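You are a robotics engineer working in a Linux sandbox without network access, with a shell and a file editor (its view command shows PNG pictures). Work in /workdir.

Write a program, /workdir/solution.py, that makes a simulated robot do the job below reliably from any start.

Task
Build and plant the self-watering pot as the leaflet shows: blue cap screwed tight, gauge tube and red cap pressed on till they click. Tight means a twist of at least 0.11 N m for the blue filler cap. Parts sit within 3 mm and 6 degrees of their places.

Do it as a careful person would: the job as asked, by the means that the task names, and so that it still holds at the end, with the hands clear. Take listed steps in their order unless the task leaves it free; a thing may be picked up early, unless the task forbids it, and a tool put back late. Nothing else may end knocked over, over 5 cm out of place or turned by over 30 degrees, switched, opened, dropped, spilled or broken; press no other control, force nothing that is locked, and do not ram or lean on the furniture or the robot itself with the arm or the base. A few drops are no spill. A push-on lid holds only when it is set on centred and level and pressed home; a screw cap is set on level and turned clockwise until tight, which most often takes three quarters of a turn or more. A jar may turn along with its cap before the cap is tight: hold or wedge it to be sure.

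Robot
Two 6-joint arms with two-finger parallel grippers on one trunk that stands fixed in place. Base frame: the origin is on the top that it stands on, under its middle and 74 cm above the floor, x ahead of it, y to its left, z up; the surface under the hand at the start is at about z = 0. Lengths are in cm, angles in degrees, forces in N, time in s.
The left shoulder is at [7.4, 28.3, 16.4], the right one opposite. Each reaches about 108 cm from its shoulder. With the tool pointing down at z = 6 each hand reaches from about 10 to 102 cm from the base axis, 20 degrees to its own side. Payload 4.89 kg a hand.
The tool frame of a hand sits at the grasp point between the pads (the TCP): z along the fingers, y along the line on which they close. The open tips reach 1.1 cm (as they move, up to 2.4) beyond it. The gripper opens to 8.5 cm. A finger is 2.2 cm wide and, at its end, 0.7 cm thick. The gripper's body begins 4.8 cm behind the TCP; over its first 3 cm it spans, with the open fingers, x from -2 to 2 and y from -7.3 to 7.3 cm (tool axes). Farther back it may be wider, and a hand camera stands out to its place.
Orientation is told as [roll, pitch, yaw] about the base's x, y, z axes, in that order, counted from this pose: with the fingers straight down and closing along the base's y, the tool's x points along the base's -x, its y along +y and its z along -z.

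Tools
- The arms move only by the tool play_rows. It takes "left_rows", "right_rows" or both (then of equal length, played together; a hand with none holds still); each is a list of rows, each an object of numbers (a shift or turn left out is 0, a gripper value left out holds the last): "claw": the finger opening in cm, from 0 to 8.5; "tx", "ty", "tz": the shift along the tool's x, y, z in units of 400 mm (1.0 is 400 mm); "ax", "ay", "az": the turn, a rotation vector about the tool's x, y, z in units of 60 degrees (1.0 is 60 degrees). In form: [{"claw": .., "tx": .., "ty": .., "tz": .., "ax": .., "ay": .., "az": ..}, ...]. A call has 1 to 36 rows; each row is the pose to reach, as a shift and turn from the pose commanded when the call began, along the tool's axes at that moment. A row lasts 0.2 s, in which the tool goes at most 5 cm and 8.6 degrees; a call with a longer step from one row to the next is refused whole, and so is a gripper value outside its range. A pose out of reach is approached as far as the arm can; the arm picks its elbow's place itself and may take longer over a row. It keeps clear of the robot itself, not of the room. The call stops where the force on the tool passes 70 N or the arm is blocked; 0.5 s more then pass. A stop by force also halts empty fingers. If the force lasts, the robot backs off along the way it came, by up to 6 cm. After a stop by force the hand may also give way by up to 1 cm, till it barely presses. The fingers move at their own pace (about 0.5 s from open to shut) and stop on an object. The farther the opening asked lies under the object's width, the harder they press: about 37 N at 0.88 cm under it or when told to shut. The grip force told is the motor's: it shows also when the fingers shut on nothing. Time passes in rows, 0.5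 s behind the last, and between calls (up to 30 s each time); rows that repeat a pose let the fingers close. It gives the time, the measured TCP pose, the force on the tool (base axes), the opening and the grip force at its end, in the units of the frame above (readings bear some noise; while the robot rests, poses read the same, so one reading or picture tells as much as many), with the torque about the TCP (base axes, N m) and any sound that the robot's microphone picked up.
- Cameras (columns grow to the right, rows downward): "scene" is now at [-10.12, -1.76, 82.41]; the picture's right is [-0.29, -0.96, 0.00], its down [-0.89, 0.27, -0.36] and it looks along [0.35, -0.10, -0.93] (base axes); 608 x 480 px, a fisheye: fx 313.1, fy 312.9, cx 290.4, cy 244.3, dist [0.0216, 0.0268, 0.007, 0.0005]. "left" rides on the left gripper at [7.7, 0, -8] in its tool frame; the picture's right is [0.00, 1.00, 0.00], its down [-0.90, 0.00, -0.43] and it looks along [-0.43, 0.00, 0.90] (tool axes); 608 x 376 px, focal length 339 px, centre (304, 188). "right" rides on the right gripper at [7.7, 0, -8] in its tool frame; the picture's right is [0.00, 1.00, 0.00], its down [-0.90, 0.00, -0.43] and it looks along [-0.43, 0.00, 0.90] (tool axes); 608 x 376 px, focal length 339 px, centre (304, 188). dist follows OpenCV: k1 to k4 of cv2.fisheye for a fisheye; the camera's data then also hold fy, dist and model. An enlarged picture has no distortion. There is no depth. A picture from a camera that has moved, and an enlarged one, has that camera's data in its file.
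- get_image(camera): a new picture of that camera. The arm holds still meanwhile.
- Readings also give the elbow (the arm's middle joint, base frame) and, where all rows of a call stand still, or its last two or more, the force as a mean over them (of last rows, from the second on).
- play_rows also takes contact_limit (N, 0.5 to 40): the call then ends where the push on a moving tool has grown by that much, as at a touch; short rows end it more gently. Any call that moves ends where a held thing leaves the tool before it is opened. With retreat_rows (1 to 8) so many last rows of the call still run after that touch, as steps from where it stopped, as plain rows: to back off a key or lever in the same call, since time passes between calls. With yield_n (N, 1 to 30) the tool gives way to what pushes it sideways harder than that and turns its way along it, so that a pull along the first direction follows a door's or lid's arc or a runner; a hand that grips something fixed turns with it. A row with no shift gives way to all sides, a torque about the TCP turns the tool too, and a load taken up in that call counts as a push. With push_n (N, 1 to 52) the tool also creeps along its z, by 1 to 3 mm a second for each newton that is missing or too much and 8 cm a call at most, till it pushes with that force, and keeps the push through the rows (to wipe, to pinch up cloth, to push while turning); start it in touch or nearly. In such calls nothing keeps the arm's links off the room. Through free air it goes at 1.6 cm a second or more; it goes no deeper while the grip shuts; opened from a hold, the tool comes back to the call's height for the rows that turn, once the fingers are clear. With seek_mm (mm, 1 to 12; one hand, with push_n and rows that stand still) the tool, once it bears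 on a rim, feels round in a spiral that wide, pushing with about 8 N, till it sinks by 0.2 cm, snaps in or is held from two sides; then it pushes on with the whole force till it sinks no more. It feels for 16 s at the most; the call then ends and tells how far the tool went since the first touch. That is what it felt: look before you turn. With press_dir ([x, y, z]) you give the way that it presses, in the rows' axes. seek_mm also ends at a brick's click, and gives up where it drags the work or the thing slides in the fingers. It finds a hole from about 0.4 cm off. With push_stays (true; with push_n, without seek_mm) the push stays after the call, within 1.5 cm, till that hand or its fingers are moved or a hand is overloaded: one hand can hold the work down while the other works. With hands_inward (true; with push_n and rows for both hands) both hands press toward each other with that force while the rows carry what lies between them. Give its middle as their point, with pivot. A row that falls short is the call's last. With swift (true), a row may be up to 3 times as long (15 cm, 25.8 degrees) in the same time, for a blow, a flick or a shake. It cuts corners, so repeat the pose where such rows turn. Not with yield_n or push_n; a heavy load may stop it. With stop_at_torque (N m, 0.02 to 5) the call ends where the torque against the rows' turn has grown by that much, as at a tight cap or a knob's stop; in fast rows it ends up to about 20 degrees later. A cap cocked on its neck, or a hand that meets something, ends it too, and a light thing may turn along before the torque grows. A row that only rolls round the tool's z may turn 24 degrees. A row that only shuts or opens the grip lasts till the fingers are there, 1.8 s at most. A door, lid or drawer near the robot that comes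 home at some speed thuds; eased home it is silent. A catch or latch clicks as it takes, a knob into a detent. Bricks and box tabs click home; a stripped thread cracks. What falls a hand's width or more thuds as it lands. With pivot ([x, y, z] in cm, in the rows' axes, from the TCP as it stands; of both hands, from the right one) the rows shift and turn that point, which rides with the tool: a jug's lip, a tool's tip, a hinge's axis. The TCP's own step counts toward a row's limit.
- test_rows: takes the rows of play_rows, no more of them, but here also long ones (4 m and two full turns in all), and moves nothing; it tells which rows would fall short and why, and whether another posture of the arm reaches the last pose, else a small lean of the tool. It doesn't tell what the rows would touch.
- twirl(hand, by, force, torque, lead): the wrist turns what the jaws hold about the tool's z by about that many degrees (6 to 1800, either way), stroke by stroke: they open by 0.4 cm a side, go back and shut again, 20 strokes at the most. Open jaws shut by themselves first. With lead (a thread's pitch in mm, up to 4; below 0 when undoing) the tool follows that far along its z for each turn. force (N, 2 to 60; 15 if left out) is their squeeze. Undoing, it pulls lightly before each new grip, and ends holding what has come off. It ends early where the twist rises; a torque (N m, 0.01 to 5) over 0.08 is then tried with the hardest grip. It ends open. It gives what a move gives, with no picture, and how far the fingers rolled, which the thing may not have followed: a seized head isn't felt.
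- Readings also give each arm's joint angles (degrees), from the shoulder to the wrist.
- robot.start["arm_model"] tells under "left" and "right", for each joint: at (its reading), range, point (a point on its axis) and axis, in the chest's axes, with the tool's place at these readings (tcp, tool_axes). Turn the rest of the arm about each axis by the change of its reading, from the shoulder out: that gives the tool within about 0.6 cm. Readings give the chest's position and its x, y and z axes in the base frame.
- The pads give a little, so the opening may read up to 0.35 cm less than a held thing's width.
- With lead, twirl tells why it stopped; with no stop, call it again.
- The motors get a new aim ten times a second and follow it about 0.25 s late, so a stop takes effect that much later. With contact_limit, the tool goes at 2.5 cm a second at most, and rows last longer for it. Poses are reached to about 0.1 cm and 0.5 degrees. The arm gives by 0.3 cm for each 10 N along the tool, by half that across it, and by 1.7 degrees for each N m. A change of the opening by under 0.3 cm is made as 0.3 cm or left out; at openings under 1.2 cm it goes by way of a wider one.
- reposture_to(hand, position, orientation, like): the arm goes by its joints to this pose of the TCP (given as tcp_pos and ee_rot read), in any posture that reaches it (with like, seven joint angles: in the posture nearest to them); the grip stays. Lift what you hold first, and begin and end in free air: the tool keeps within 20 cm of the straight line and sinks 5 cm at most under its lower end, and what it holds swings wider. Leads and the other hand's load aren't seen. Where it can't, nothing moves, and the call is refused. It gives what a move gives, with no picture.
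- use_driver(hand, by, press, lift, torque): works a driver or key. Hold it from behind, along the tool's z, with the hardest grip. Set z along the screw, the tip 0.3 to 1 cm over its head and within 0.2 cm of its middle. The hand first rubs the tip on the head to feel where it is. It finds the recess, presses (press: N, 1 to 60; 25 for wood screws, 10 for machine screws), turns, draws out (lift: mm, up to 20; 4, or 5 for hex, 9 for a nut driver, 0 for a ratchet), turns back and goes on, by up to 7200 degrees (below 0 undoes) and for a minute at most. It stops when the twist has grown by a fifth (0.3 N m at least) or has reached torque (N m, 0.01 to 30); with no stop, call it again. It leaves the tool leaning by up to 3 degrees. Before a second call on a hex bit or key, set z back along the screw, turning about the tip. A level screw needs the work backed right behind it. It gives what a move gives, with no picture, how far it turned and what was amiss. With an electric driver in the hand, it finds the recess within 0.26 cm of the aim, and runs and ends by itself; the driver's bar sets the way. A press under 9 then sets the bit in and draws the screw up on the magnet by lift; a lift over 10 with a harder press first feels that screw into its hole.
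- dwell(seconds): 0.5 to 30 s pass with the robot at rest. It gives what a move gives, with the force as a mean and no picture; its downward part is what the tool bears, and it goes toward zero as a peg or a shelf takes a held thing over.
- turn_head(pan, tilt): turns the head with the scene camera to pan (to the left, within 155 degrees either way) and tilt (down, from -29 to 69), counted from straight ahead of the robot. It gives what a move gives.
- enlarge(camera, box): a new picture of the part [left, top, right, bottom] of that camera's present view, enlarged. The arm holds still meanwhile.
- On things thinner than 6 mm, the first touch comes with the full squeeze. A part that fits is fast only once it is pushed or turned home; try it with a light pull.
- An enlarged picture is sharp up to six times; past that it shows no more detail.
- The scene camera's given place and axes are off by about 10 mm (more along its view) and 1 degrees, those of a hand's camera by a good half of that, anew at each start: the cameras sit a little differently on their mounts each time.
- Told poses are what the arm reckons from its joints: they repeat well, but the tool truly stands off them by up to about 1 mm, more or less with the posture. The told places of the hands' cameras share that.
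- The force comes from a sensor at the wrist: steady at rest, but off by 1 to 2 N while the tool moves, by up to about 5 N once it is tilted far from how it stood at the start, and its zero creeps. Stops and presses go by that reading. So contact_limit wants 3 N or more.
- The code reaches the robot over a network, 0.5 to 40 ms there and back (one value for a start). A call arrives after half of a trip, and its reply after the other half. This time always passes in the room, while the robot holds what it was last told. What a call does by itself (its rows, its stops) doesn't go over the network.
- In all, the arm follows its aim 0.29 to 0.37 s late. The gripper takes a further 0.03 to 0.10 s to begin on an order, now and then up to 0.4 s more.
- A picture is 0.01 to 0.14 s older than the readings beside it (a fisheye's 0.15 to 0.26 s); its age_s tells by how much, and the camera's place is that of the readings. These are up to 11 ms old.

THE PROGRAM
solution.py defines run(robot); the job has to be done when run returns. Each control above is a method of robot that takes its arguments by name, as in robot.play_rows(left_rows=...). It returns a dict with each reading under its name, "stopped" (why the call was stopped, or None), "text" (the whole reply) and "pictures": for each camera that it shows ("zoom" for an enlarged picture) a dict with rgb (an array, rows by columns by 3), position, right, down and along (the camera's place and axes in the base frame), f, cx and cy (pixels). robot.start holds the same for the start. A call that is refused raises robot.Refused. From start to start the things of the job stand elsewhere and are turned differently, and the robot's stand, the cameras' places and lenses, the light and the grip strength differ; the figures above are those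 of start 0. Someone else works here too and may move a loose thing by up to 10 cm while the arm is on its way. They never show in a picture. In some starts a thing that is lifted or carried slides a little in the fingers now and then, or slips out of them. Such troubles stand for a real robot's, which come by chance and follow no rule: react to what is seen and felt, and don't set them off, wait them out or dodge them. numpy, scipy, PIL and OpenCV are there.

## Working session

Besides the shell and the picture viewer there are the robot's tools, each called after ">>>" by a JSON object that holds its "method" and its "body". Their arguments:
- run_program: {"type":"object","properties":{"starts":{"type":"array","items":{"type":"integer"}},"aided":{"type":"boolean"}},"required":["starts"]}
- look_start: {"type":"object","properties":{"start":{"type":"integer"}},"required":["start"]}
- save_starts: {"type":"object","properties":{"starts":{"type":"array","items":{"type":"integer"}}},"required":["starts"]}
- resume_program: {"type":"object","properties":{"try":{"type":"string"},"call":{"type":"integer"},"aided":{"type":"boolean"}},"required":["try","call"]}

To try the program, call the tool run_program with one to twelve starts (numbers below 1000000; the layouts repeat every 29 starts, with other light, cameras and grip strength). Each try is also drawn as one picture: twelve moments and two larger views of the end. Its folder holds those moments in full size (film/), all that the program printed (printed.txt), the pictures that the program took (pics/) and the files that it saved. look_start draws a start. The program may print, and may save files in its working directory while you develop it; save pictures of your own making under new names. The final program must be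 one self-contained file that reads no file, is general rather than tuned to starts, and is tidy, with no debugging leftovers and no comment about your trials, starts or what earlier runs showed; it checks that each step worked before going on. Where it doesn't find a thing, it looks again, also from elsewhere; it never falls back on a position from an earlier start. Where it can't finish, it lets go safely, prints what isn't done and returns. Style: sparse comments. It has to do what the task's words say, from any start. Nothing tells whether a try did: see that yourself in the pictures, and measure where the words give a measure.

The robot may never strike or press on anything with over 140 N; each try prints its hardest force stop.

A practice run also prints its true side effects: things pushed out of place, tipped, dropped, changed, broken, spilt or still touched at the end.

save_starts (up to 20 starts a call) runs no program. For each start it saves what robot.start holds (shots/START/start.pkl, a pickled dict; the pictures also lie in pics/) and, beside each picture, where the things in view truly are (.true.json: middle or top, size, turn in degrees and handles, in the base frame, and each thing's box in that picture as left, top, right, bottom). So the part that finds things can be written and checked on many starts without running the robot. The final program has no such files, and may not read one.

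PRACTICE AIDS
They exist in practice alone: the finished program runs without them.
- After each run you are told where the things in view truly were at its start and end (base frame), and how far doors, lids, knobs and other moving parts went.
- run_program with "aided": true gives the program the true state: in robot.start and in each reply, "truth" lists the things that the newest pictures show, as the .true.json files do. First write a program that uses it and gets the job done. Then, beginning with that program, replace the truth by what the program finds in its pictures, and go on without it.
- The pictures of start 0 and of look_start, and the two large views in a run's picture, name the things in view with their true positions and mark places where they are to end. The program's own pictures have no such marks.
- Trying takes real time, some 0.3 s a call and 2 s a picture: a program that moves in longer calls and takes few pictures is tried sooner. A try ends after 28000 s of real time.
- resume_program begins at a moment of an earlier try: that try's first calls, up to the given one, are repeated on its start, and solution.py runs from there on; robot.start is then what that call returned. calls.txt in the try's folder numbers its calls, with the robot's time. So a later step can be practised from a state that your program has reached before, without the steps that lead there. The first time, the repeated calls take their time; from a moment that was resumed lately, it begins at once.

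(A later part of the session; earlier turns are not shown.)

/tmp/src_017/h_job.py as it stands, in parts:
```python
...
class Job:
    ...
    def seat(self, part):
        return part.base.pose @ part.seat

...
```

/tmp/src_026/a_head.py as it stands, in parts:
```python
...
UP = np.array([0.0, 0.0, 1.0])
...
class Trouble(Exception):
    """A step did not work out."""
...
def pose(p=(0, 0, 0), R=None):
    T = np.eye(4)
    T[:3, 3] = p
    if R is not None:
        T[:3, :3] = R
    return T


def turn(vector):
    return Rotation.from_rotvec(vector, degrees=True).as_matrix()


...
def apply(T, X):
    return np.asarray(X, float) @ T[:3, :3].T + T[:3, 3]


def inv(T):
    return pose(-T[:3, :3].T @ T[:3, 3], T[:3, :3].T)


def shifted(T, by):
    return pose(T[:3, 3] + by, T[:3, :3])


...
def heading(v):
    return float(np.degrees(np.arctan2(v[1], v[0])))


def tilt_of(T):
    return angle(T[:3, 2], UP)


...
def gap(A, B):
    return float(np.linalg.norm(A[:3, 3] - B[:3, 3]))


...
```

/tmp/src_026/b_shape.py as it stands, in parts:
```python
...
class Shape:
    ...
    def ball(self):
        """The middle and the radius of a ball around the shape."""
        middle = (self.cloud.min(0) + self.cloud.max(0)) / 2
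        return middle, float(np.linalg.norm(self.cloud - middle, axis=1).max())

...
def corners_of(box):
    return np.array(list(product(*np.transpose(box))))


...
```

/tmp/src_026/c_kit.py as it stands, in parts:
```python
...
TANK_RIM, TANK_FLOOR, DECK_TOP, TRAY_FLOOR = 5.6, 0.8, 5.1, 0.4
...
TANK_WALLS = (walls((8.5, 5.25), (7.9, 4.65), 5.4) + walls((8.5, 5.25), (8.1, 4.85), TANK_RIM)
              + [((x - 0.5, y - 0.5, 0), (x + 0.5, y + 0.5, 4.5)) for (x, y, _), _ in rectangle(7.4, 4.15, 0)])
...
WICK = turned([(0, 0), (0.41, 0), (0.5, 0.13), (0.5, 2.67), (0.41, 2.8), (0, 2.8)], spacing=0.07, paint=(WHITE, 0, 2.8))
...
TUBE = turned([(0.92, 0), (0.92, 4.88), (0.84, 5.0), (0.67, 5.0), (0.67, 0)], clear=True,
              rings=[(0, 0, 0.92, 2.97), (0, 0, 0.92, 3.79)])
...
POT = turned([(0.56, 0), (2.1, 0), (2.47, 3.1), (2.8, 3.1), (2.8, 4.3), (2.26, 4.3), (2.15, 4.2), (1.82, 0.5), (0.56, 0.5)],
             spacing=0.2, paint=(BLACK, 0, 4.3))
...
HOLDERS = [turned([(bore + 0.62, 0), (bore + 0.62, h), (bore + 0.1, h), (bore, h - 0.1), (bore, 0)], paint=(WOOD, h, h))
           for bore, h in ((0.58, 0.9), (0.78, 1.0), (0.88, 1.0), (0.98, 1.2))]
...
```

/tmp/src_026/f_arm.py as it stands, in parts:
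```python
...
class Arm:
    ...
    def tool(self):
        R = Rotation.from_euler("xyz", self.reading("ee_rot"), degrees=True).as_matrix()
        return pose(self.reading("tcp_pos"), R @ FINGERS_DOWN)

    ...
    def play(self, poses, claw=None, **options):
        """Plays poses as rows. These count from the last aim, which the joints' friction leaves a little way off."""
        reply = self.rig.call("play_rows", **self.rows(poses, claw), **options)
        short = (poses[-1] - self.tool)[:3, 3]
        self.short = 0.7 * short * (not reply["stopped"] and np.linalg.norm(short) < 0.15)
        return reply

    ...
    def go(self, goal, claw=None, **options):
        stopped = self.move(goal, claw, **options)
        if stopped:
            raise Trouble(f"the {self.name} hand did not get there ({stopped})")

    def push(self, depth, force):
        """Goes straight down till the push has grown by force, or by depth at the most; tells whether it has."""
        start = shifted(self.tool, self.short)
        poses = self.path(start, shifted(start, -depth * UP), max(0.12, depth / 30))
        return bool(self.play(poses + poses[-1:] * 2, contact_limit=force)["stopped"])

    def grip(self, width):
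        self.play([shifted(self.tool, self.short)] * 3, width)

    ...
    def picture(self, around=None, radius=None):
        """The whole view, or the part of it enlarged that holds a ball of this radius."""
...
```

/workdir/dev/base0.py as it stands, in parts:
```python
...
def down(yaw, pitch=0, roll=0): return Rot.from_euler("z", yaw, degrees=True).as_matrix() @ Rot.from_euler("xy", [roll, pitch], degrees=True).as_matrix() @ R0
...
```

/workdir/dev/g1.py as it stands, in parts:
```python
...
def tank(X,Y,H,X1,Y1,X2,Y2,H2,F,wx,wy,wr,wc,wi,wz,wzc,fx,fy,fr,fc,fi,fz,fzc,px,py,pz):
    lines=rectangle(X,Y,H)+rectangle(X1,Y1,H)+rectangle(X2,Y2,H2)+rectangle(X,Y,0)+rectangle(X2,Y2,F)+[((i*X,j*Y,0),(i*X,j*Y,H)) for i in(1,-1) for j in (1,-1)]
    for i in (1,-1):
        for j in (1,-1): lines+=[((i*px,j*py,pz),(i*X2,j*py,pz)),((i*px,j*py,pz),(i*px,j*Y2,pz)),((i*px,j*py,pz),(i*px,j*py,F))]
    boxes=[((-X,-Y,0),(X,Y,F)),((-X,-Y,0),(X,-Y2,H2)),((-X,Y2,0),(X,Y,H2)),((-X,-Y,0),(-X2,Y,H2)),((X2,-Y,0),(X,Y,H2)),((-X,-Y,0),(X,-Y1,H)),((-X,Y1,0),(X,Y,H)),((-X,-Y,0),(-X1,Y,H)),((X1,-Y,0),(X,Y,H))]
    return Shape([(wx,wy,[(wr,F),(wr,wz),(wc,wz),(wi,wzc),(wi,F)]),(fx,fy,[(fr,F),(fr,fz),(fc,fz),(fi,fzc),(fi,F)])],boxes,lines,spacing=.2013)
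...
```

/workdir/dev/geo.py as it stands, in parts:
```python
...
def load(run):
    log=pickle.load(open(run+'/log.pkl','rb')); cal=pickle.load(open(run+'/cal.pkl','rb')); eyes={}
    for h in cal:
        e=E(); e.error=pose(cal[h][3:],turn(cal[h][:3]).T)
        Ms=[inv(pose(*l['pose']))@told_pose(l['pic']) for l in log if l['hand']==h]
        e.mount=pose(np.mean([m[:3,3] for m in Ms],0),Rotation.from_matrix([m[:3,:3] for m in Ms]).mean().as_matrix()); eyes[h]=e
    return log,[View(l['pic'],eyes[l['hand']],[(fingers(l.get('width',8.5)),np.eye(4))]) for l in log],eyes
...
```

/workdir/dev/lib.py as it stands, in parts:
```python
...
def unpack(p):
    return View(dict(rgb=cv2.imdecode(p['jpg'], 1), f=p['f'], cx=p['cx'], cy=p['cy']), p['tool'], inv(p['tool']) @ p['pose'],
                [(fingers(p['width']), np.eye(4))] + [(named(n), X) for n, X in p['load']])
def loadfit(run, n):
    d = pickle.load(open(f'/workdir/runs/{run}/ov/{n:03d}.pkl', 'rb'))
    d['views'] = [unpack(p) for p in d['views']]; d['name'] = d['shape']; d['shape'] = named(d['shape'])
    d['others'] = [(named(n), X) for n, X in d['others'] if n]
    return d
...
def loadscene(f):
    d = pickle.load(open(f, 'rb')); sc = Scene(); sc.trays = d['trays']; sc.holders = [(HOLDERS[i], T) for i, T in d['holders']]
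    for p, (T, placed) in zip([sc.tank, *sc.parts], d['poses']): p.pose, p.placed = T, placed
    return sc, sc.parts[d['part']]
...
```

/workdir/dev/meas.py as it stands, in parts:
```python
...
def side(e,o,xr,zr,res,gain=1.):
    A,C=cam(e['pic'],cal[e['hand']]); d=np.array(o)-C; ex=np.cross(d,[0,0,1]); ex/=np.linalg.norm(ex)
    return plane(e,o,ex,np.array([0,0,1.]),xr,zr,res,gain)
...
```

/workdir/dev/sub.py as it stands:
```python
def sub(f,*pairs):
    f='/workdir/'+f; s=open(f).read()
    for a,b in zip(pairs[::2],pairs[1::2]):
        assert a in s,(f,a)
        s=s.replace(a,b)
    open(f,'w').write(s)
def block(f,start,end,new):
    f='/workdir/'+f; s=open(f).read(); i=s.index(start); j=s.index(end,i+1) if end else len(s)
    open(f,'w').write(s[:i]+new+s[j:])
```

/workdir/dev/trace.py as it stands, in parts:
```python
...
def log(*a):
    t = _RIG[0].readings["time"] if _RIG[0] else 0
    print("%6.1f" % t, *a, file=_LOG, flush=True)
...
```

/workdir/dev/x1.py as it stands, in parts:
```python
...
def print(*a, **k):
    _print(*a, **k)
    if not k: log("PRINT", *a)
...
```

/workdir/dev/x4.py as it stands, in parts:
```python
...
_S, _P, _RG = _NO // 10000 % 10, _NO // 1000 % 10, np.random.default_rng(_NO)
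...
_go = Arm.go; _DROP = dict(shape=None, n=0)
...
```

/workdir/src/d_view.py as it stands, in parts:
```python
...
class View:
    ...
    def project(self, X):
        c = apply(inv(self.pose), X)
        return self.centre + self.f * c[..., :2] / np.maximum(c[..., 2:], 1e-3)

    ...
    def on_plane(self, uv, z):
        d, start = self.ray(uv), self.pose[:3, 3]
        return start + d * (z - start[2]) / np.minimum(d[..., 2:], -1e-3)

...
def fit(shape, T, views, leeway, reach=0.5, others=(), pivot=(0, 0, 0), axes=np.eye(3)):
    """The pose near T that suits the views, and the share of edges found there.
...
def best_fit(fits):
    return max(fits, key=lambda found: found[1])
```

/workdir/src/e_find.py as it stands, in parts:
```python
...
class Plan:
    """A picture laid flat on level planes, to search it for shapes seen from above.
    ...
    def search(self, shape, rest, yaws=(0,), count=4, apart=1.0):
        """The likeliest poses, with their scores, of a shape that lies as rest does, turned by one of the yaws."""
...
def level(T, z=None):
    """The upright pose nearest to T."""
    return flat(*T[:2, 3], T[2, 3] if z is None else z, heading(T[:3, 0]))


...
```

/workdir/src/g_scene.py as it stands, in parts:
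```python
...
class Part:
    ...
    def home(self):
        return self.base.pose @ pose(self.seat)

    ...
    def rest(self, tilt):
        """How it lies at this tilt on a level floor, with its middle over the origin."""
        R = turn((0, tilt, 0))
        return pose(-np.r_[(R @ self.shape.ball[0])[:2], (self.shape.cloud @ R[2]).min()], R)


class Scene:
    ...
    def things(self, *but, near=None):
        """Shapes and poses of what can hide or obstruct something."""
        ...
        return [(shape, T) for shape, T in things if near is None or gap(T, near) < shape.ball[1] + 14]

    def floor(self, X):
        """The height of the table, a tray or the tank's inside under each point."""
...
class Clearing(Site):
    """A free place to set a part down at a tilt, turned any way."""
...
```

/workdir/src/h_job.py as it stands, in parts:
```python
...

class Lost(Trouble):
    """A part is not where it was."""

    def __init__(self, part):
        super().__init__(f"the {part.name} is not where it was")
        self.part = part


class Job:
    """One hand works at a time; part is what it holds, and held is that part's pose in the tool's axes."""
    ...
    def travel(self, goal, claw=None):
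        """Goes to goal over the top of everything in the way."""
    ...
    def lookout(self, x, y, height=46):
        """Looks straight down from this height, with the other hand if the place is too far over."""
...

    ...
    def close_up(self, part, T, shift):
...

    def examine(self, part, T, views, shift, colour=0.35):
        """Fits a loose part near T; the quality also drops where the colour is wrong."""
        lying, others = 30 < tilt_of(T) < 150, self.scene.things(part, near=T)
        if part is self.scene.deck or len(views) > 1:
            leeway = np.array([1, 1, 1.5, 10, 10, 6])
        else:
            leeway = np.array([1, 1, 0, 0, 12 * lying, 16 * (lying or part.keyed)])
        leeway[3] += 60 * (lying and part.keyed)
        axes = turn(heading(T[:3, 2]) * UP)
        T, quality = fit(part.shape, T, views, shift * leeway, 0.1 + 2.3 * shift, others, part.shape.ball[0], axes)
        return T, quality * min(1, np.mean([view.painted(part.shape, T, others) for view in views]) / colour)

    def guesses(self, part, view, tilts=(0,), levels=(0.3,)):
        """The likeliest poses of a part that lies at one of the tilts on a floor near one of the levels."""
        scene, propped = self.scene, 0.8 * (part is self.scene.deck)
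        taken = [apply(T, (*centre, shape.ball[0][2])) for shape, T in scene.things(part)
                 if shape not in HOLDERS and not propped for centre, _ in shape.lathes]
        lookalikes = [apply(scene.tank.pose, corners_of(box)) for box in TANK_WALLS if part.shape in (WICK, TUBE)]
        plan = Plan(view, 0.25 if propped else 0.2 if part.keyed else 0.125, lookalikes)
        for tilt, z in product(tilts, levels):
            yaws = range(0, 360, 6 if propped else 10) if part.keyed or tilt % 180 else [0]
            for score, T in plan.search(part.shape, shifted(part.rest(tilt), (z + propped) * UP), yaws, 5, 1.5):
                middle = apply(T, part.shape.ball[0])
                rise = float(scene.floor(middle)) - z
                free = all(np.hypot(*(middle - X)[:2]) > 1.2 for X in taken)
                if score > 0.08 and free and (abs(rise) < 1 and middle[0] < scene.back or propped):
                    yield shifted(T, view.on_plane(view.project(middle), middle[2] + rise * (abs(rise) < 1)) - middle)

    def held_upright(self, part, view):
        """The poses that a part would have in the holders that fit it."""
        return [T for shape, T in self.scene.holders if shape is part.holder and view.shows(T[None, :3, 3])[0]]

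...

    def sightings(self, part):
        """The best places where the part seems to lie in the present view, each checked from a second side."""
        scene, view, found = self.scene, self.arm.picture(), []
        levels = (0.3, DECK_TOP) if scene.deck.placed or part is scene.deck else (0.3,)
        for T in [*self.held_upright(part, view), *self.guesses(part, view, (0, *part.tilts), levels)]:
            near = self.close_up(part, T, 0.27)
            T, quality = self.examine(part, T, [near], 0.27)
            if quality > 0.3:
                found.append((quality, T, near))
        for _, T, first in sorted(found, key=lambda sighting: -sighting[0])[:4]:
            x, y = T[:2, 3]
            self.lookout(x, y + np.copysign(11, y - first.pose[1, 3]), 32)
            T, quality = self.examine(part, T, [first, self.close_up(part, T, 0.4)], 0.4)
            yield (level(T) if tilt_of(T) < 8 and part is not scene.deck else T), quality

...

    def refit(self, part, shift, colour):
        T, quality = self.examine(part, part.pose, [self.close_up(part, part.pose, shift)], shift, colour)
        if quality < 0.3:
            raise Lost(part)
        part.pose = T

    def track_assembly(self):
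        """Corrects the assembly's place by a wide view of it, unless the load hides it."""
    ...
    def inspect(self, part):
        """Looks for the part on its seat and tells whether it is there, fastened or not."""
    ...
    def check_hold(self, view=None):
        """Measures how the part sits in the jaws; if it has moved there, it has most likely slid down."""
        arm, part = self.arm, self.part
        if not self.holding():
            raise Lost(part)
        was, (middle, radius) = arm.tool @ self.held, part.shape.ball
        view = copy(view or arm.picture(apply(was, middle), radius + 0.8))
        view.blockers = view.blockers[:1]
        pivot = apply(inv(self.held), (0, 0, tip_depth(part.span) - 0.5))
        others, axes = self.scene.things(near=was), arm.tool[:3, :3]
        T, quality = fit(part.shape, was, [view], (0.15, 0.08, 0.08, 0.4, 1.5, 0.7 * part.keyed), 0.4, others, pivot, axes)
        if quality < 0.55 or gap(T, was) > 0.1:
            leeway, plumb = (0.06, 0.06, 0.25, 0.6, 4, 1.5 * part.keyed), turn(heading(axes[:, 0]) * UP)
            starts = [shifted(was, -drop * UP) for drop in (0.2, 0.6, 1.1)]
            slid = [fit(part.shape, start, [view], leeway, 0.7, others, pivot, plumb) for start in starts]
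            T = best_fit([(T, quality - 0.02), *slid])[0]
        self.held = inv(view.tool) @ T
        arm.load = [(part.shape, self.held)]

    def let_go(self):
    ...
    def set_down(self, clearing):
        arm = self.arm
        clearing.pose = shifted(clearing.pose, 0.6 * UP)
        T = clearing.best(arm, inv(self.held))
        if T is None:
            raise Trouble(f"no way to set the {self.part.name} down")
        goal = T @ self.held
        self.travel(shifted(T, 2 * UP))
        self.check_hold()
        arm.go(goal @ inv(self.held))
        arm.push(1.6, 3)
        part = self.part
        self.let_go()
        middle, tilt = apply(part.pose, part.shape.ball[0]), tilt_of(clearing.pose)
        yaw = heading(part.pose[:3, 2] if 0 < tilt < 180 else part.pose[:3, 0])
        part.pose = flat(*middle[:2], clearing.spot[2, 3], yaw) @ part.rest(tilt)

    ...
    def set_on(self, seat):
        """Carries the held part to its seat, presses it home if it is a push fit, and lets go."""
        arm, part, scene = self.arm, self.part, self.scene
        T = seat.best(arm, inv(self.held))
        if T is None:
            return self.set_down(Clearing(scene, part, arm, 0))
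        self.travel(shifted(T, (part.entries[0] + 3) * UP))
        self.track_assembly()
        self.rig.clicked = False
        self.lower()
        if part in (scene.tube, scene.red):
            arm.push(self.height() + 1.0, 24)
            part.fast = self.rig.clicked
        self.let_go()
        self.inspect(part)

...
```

View /tmp/m.jpg

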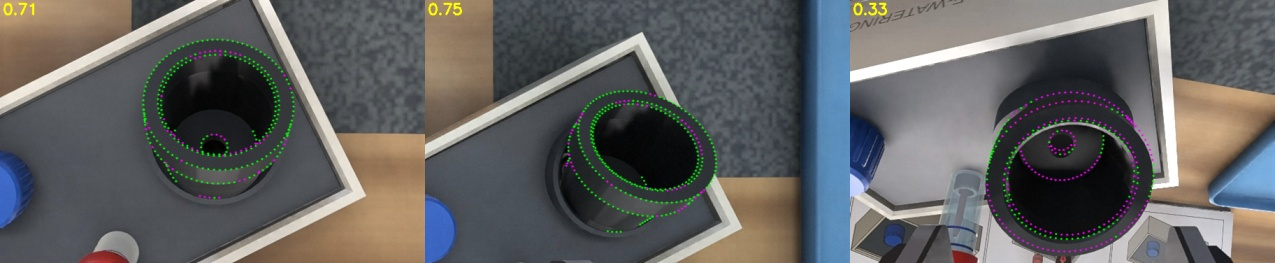

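```bash
cd /workdir && cat > /tmp/w3.py <<'EOF'
exec(open('/workdir/dev/lib.py').read())
import time
f=sorted(glob.glob('runs/028_start35/ov/scene_*.pkl')); print(f[-4:])
sc,part=loadscene([x for x in f if '0507' in x][0]); part.pose=None
import pickle
p=pickle.load(open('runs/028_start35/ov/170.pkl','rb')); wide=unpack(p['views'][0])
v=loadfit('028_start35',171)['views'][0]; v2=loadfit('028_start35',187)['views'][1]
plan=Plan(wide,.125); ims=[]
for tilt in (15,30,45,60,75):
  for z in (0.3,5.1):
    t=time.time()
    R=plan.search(POT,shifted(part.rest(tilt),z*UP),range(0,360,15),2,1.5)
    s=''
    for score,T in R:
        mid=apply(T,POT.ball[0]); s+=' | %.2f %s yaw %.0f'%(score,mid,heading(T[:3,2]))
        if np.hypot(*(mid-(37.7,6.1,0))[:2])<2.5:
            T,q=fit(POT,T,[v],.27*np.array([1,1,0,0,20,20]),.72,sc.things(part,near=T),POT.ball[0],turn(heading(T[:3,2])*UP)); s+=' q%.2f t%.0f'%(q,tilt_of(T))
            T,q=fit(POT,T,[v,v2],.4*np.array([1,1,1.5,10,10,6]),1.02,sc.things(part,near=T),POT.ball[0],turn(heading(T[:3,2])*UP)); s+=' q2 %.2f t%.0f z%.1f'%(q,tilt_of(T),apply(T,POT.ball[0])[2])
    print(tilt,z,'%.1fs'%(time.time()-t),s)
EOF
python3 /tmp/w3.py; cat dev/x4.py
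```

```text
['runs/028_start35/ov/scene_0866.pkl', 'runs/028_start35/ov/scene_1341.pkl', 'runs/028_start35/ov/scene_1511.pkl', 'runs/028_start35/ov/scene_1828.pkl']
15 0.3 2.7s  | 0.28 [36.96  7.01  2.92] yaw -90 q0.45 t14 q2 0.31 t14 z2.8 | 0.24 [36.84  5.38  2.92] yaw 90 q0.38 t15 q2 0.33 t14 z2.8
15 5.1 2.9s  | 0.29 [36.46  6.51  7.72] yaw -105 q0.27 t11 q2 0.25 t12 z7.3 | 0.22 [38.21  5.88  7.72] yaw 180 q0.27 t16 q2 0.24 t20 z6.9
30 0.3 3.6s  | 0.25 [36.34  6.01  3.21] yaw 45 q0.29 t26 q2 0.29 t22 z3.6 | 0.25 [37.21  7.38  3.21] yaw -105 q0.39 t26 q2 0.33 t25 z2.8
30 5.1 3.8s  | 0.36 [37.71  6.01  8.01] yaw 180 q0.41 t36 q2 0.70 t33 z6.8 | 0.32 [35.71  6.13  8.01] yaw 0 q0.36 t32 q2 0.34 t28 z7.0
45 0.3 3.6s  | 0.27 [38.84  6.76  3.31] yaw -165 q0.35 t46 q2 0.18 t43 z3.6 | 0.24 [36.46  5.51  3.31] yaw 60 q0.23 t42 q2 0.19 t43 z3.1
45 5.1 3.7s  | 0.31 [38.09  6.13  8.11] yaw 180 q0.39 t37 q2 0.70 t33 z6.8 | 0.28 [36.46  5.26  8.11] yaw 60 q0.25 t40 q2 0.19 t40 z8.2
60 0.3 2.9s  | 0.23 [36.84  6.01  3.19] yaw 75 q0.15 t59 q2 0.14 t59 z3.0 | 0.19 [37.46  8.01  3.19] yaw 105 q0.18 t62 q2 0.18 t71 z3.8
60 5.1 3.1s  | 0.22 [38.46  7.51  7.99] yaw -135 q0.27 t57 q2 0.22 t52 z8.4 | 0.20 [38.96  6.01  7.99] yaw 180 q0.21 t57 q2 0.21 t57 z8.2
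75 0.3 2.7s  | 0.34 [50.59 20.51  2.88] yaw 120 | 0.32 [ 48.96 -11.12   2.88] yaw -120
75 5.1 3.1s  | 0.30 [39.34  7.51  7.68] yaw 30 q0.61 t76 q2 0.40 t75 z8.3 | 0.29 [36.21  6.51  7.68] yaw 120 q0.62 t83 q2 0.36 t83 z6.8

# exercise by start number SPxxx: S=1 topple part P where it stands, S=2 drop part P on the way, S=3 wrong belief of the tank
_NO = int((re.findall(r"start(\d+)", _os.getcwd()) or [0])[-1])
_S, _P, _RG = _NO // 10000 % 10, _NO // 1000 % 10, np.random.default_rng(_NO)
_KEYS = ["wick", "float", "deck", "strainer", "blue filler", "gauge tube", "red gauge", "inner pot", "alocasia"]
_TRUTH = {}
_call2 = Rig.call
def _c2(self, name, **k):
    o = _call2(self, name, **k)
    for t in o.get("truth") or []: _TRUTH[t["name"]] = t
    return o
Rig.call = _c2
def _truth(i): return next(("%s yaw %s tilt %s z %s" % (t["centre"], t["yaw"], t["tilt"], t["foot_top_z"]) for n, t in _TRUTH.items() if _KEYS[i] in n), "?")
_find = Job.find
def _f(self, part, *a, **k):
    try: _find(self, part, *a, **k)
    finally: log("FOUND", part.name, None if part.pose is None else (apply(part.pose, part.shape.ball[0]), round(tilt_of(part.pose))), "TRUE", _truth(self.scene.parts.index(part)))
Job.find = _f
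_go = Arm.go; _DROP = dict(shape=None, n=0)
def _g2(self, goal, claw=None, **k):
    if self.load and self.load[0][0] is _DROP["shape"] and gap(goal, self.tool) > 1.5:
        _DROP["n"] -= 1
        if _DROP["n"] < 0 or gap(goal, self.tool) > 12:
            _DROP["shape"] = None; P = self.path(self.tool, goal, 1.0); w = self.width
            _go(self, P[_RG.integers(len(P))], **k); self.play([self.tool] * 3, w + .7); self.play([self.tool] * 5, max(0, w - 1.2))
            log("DROPPED at", self.tool[:3, 3]); raise Trouble("slipped")
    _go(self, goal, claw, **k)
Arm.go = _g2
def _topple(job, part):
    arm = max(job.rig.arms, key=lambda a: a.side * part.pose[1, 3]); job.use(arm); old = part.pose
    src = Site(job.scene, part, part.pose); G = choose_grasp(arm, src, Seat(job.scene, part)); job.take(part, src, G)
    a = _RG.uniform(0, 6.28); d = np.array([np.cos(a), np.sin(a), 0]); T = arm.tool
    _go(arm, shifted(T, 1.5 * UP)); arm.move(pose(T[:3, 3] + 1.5 * UP + d * _RG.uniform(2, 6), turn(np.cross(d, UP) * -_RG.uniform(20, 35)) @ T[:3, :3]))
    arm.grip(part.width + 2); job.part, arm.load, part.pose = None, [], old
    _go(arm, shifted(arm.tool, 12 * UP)); log("TOPPLED")
def run(robot):
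    job = Job(robot); job.prepare(); sc = job.scene; log(_os.getcwd(), _NO)
    try:
        for i, part in enumerate(sc.parts[:_P + 1]):
            if i == _P:
                for _ in range(3 * (_S == 1)):
                    try: _topple(job, part); break
                    except Lost as t: job.recover(t); job.find(part); break
                if _S == 2: _DROP.update(shape=part.shape, n=_RG.choice([0, 1, 5, 5]))
                if _S == 3: sc.shift_assembly(sc.tank.pose @ flat(*_RG.uniform(-6, 6, 2), 0, _RG.uniform(-20, 20)) @ inv(sc.tank.pose))
            job.install(part)
        print("OK")
    except Trouble as t: print("FAILED", t)
    job.leave()
```

```bash
cd /workdir && cat > dev/qstat.py <<'EOF'
import glob,re,sys,numpy as np,collections
S=collections.defaultdict(list)
for r in sys.argv[1:]:
  for d in sorted(glob.glob('/workdir/runs/%s_start*'%r)):
    G={}
    for l in open(d+'/log.txt'):
        m=re.search(r'^ *(\S+) #(\d+) (check_hold|inspect|refit1|track_assembly|track_mouth) (\S+) q(\S+)',l)
        if m: k=(m[1],m[3],m[4]); G[k]=max(G.get(k,0),float(m[5]))
    for (t,w,n),q in G.items(): S[w,n].append((q,d[14:].replace('_start',':'),t))
for k,v in sorted(S.items()):
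    v.sort(); print(*k,len(v),'med %.2f'%v[len(v)//2][0],' '.join('%.2f(%s@%s)'%x for x in v[:4]))
EOF
python3 dev/qstat.py 019 026 028
```

```text
check_hold BLUE_CAP 160 med 0.80 0.67(028:34@283.2) 0.68(028:43@341.7) 0.69(019:15@261.8) 0.69(026:46@350.6)
check_hold DECK 225 med 0.74 0.60(028:38@227.7) 0.63(028:34@200.7) 0.64(028:34@199.3) 0.64(028:38@219.9)
check_hold FLOAT 168 med 0.78 0.62(028:43@180.8) 0.64(026:28@142.1) 0.64(028:36@150.5) 0.67(019:15@137.0)
check_hold PLANT 170 med 0.61 0.46(028:44@626.2) 0.46(028:44@627.9) 0.46(028:44@629.7) 0.47(028:44@624.0)
check_hold POT 147 med 0.76 0.18(028:35@538.2) 0.22(028:35@532.2) 0.23(028:35@534.3) 0.23(028:35@536.3)
check_hold RED_CAP 143 med 0.84 0.49(019:11@508.4) 0.55(019:11@499.8) 0.55(019:11@510.1) 0.57(019:11@511.6)
check_hold STRAINER 147 med 0.85 0.68(028:38@263.4) 0.71(028:38@259.2) 0.72(019:15@224.3) 0.72(028:41@243.6)
check_hold TUBE 243 med 0.68 0.59(028:40@428.8) 0.60(026:22@494.1) 0.60(026:22@495.6) 0.60(026:22@497.1)
check_hold WICK 142 med 0.71 0.45(019:13@101.5) 0.53(019:13@103.0) 0.54(028:33@106.3) 0.55(019:13@105.7)
inspect BLUE_CAP 70 med 0.74 0.68(019:15@385.9) 0.68(019:16@401.5) 0.69(028:37@291.0) 0.69(028:38@422.4)
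inspect DECK 35 med 0.76 0.64(019:10@233.5) 0.67(019:13@203.3) 0.67(019:15@192.3) 0.67(026:30@209.7)
inspect FLOAT 36 med 0.82 0.63(026:30@158.9) 0.67(026:32@160.6) 0.70(019:11@147.5) 0.71(019:21@147.7)
inspect PLANT 34 med 0.61 0.42(019:20@586.6) 0.42(019:21@599.6) 0.43(019:15@607.5) 0.50(026:25@695.4)
inspect POT 43 med 0.76 0.23(028:35@551.5) 0.28(028:35@1059.7) 0.28(028:35@1839.2) 0.28(028:35@1996.5)
inspect RED_CAP 35 med 0.85 0.76(019:15@490.6) 0.77(019:16@504.0) 0.79(028:43@569.4) 0.80(026:24@499.6)
inspect STRAINER 35 med 0.88 0.81(028:34@251.9) 0.82(019:21@264.6) 0.83(019:16@241.0) 0.84(019:15@237.3)
inspect TUBE 35 med 0.73 0.59(026:32@482.4) 0.59(028:36@464.6) 0.60(019:21@466.4) 0.64(026:30@466.9)
inspect WICK 35 med 0.70 0.59(019:16@110.7) 0.60(019:10@114.1) 0.60(019:13@117.9) 0.62(019:11@111.8)
refit1 BLUE_CAP 49 med 0.81 0.04(026:26@258.5) 0.69(028:37@258.3) 0.71(028:34@260.7) 0.71(028:34@269.0)
refit1 DECK 57 med 0.76 0.10(026:32@167.0) 0.54(026:24@162.2) 0.62(026:24@170.4) 0.67(028:38@171.8)
refit1 FLOAT 54 med 0.85 0.73(026:27@171.0) 0.74(026:27@161.9) 0.78(028:43@159.0) 0.79(026:32@128.7)
refit1 PLANT 62 med 0.65 0.48(026:25@641.8) 0.48(028:44@607.2) 0.50(026:25@632.7) 0.51(028:44@598.2)
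refit1 POT 60 med 0.79 0.05(028:42@528.9) 0.08(028:41@522.8) 0.13(028:35@1833.1) 0.25(028:35@887.0)
refit1 RED_CAP 49 med 0.90 0.05(026:28@523.9) 0.63(028:34@496.9) 0.71(028:34@488.6) 0.79(028:38@485.8)
refit1 STRAINER 50 med 0.88 0.82(026:30@220.7) 0.82(026:30@228.9) 0.82(028:34@221.7) 0.82(028:43@281.6)
refit1 TUBE 48 med 0.69 0.62(026:46@495.9) 0.63(026:27@541.9) 0.64(026:31@413.1) 0.65(026:25@470.7)
refit1 WICK 48 med 0.84 0.71(026:46@96.3) 0.76(026:30@88.7) 0.77(026:32@97.4) 0.78(026:32@88.9)
track_assembly ? 467 med 0.79 0.57(028:43@657.0) 0.59(028:43@500.0) 0.61(028:34@413.5) 0.62(028:35@1362.4)
track_assembly DECK_IN_TANK 143 med 0.77 0.60(019:15@516.4) 0.62(019:15@594.4) 0.63(019:15@490.6) 0.63(019:15@607.5)
track_assembly TANK 66 med 0.83 0.68(019:10@153.7) 0.70(019:10@140.0) 0.73(019:15@150.2) 0.74(019:13@143.2)
track_mouth M0 96 med 0.69 0.58(028:43@109.6) 0.59(019:15@101.6) 0.60(026:26@109.0) 0.60(026:31@110.0)
track_mouth M1 129 med 0.66 0.48(019:13@144.7) 0.49(028:37@145.6) 0.52(028:37@147.0) 0.52(028:37@148.4)
track_mouth M3 108 med 0.64 0.53(019:15@226.0) 0.53(019:15@227.4) 0.53(026:31@234.0) 0.54(019:21@254.3)
track_mouth M4 38 med 0.74 0.66(019:15@261.8) 0.67(028:36@280.7) 0.69(019:11@291.5) 0.70(019:19@262.3)
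track_mouth M5 125 med 0.56 0.28(019:15@419.3) 0.32(019:15@416.5) 0.32(019:15@417.9) 0.40(019:15@414.9)
track_mouth M7 112 med 0.72 0.44(019:15@516.4) 0.57(019:15@519.6) 0.57(019:19@505.9) 0.60(019:15@518.1)
track_mouth POT 121 med 0.64 0.34(019:14@598.4) 0.34(019:14@603.0) 0.37(019:14@601.5) 0.38(019:14@600.1)
track_mouth TANK 131 med 0.88 0.72(019:11@177.2) 0.74(019:15@176.3) 0.74(026:27@306.6) 0.75(019:10@213.4)
track_mouth TUBE 38 med 0.65 0.41(019:15@473.2) 0.55(028:37@504.5) 0.55(028:37@505.9) 0.56(028:37@503.0)
```

```bash
cd /workdir && cp -r src /tmp/src_028 && cat > /tmp/ed2.py <<'EOF'
exec(open('/workdir/dev/sub.py').read())
H='src/h_job.py'
sub(H,'''"""Measures how the part sits in the jaws; if it has moved there, it has most likely slid down."""''',
'''"""Measures how the part sits in the jaws, where it may have slid; tells whether it was made out."""''',
'''            starts = [shifted(was, -drop * UP) for drop in (0.2, 0.6, 1.1)]
            slid = [fit(part.shape, start, [view], leeway, 0.7, others, pivot, plumb) for start in starts]
            T = best_fit([(T, quality - 0.02), *slid])[0]
        self.held = inv(view.tool) @ T
        arm.load = [(part.shape, self.held)]
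''','''            starts = [shifted(was, rise * UP) for rise in (-1.1, -0.6, -0.2, 0.3, 0.7, 1.1)]
            slid = [fit(part.shape, start, [view], leeway, 0.7, others, pivot, plumb) for start in starts]
            T, quality = best_fit([(T, quality - 0.02), *slid])
        if quality > 0.35:
            self.held = inv(view.tool) @ T
            arm.load = [(part.shape, self.held)]
        return quality > 0.35
''',
'''        arm.go(goal @ inv(self.held))
        arm.push(1.6, 3)
''','''        arm.go(shifted(goal, 0.8 * UP) @ inv(self.held))
        arm.push(3.2, 3)
''',
'''        T = seat.best(arm, inv(self.held))
        if T is None:
            return self.set_down(Clearing(scene, part, arm, 0))
        self.travel(shifted(T, (part.entries[0] + 3) * UP))
        self.track_assembly()
        self.rig.clicked = False
''','''        planned, T = self.held, seat.best(arm, inv(self.held))
        if T is not None:
            self.travel(shifted(T, (part.entries[0] + 3) * UP))
            self.track_assembly()
        if T is None or not self.check_hold():
            return self.set_down(Clearing(scene, part, arm, 0))
        if gap(planned, self.held) > 0.3:
            raise Trouble(f"the {part.name} has slid in the jaws")
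        self.rig.clicked = False
''',
'''    def examine(self, part, T, views, shift, colour=0.35):''','''    def examine(self, part, T, views, shift, colour=0.35, propped=False):''',
'''        if part is self.scene.deck or len(views) > 1:
            leeway''','''        if propped or part is self.scene.deck or len(views) > 1:
            leeway''')
block(H,'    def guesses(self','    def held_upright','''    def guesses(self, part, view, tilts=(0,), levels=(0.3,)):
        """The likeliest poses of a part at one of the tilts, on or over a floor near one of the levels."""
        scene, deck = self.scene, part is self.scene.deck
        taken = [apply(T, (*centre, shape.ball[0][2])) for shape, T in scene.things(part)
                 if shape not in HOLDERS for centre, _ in shape.lathes]
        lookalikes = [apply(scene.tank.pose, corners_of(box)) for box in TANK_WALLS if part.shape in (WICK, TUBE)]
        plan, found = Plan(view, 0.25 if deck else 0.2 if part.keyed else 0.125, lookalikes), []
        for tilt, z in product(tilts, levels):
            yaws = range(0, 360, 6 if deck else 10) if part.keyed or tilt % 180 else [0]
            for score, T in plan.search(part.shape, shifted(part.rest(tilt), (z + 0.8 * deck) * UP), yaws, 5, 1.5):
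                middle = apply(T, part.shape.ball[0])
                rise = float(scene.floor(middle)) - z
                free = abs(rise) < 1 and all(np.hypot(*(middle - X)[:2]) > 1.2 for X in taken)
                if score > 0.08 and (deck or middle[0] < scene.back and (free or tilts is LEANING)):
                    moved = view.on_plane(view.project(middle), middle[2] + rise * (abs(rise) < 1))
                    found.append((shifted(T, moved - middle), score))
        return [T for T, _ in sorted(found, key=lambda guess: -guess[1])[:16]]

''')
block(H,'    def sightings(self','    def refit(self','''    def sightings(self, part, tilts):
        """The best places where the part seems to lie in the present view, each checked from a second side."""
        scene, view, found = self.scene, self.arm.picture(), []
        levels = (0.3, DECK_TOP) if scene.deck.placed or part is scene.deck else (0.3,)
        shift = 0.45 if tilts is LEANING else 0.27
        for T in [*self.held_upright(part, view), *self.guesses(part, view, tilts, levels)]:
            near = self.close_up(part, T, shift)
            T, quality = self.examine(part, T, [near], shift, propped=tilts is LEANING)
            if quality > 0.3:
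                found.append((quality, T, near))
        for _, T, first in sorted(found, key=lambda sighting: -sighting[0])[:4]:
            x, y = T[:2, 3]
            self.lookout(x, y + np.copysign(11, y - first.pose[1, 3]), 32)
            T, quality = self.examine(part, T, [first, self.close_up(part, T, 0.4)], 0.4)
            yield (level(T) if tilt_of(T) < 8 and part is not scene.deck else T), quality

    def find(self, part):
        """Looks for a part on its seat and around the hand, and then all over the table; it may lean on something."""
        x, y = self.arm.tool[:2, 3]
        self.lookout(x, y, 34)
        if np.hypot(*((x, y) - part.home[:2, 3])) < 10 and self.inspect(part):
            return
        near, far = [(x, y, 34), (x - 6, y + 9, 40), (x + 6, y - 9, 40)], [(34, 30, 46), (34, 0, 46), (34, -30, 46)]
        best = 0.4
        for spots, tilts in product((near, far), ((0, *part.tilts), LEANING)):
            for spot in spots:
                self.lookout(*spot)
                for T, quality in self.sightings(part, tilts):
                    if quality > best:
                        best, part.pose = quality, T
                    if best > 0.55:
                        return
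        if part.pose is None:
            raise Trouble(f"the {part.name} was not found")

''')
sub(H,'''class Lost(Trouble):''','''LEANING = range(20, 161, 20)


class Lost(Trouble):''')
sub('dev/x4.py','''            _DROP["shape"] = None; P''','''            _DROP["shape"] = None; P''',
'''def _topple(job, part):''','''def _spill(job, off):
    arm = job.arm; w = arm.width; _go(arm, shifted(arm.tool, off))
    arm.play([arm.tool] * 3, w + .7); arm.play([shifted(arm.tool, z * UP) for z in (1, 3, 6, 8, 8)], w + .7); arm.grip(max(0, w - 1.2))
    log("SPILLED", off); raise Trouble("slipped")
def _off(lo, hi, z):
    a = _RG.uniform(0, 6.28); return np.r_[_RG.uniform(lo, hi) * np.array([np.cos(a), np.sin(a)]), z]
_ARMED = [None]; _lw = Job.lower; _tk = Job.take
def _lw2(self):
    if _S == 4 and self.part is _ARMED[0]: _ARMED[0] = None; _spill(self, _off(.5, 1.3, -2.2))
    _lw(self)
def _tk2(self, *a):
    _tk(self, *a)
    if _S == 5 and self.part is _ARMED[0]: _ARMED[0] = None; _spill(self, _off(.5, 1.2, _RG.uniform(0, 1.5)))
Job.lower, Job.take = _lw2, _tk2
def _topple(job, part):''','''            if i == _P:
''','''            if i == _P:
                _ARMED[0] = part
''')
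EOF
python3 /tmp/ed2.py && dev/build.sh dev/trace.py dev/x1.py dev/x4.py; cat dev/xs.py
```

```text
1689 solution.py
import sys,glob,re
for d in sorted(glob.glob('/workdir/runs/%s_start*'%sys.argv[1]), key=lambda s:int(s.split('start')[1])):
    L=open(d+'/log.txt').read().splitlines(); print('##',d.split('/')[-1]); on=False; last=None
    for l in L:
        w=l.split(); on=on or w[1] in('TOPPLED','DROPPED','PRINT')
        if not on: continue
        if w[1]=='grasp': o=' '.join(w[1:w.index('G')])
        elif w[1] in('FOUND','PRINT','DROPPED','rest','no'): o=re.sub(r'array|\s+',' ',' '.join(w[1:]))[:150]
        elif 'passed its limit' in l: o='FORCE STOP'
        else: continue
        if o!=last: print(' ',w[0],o)
        last=o
```

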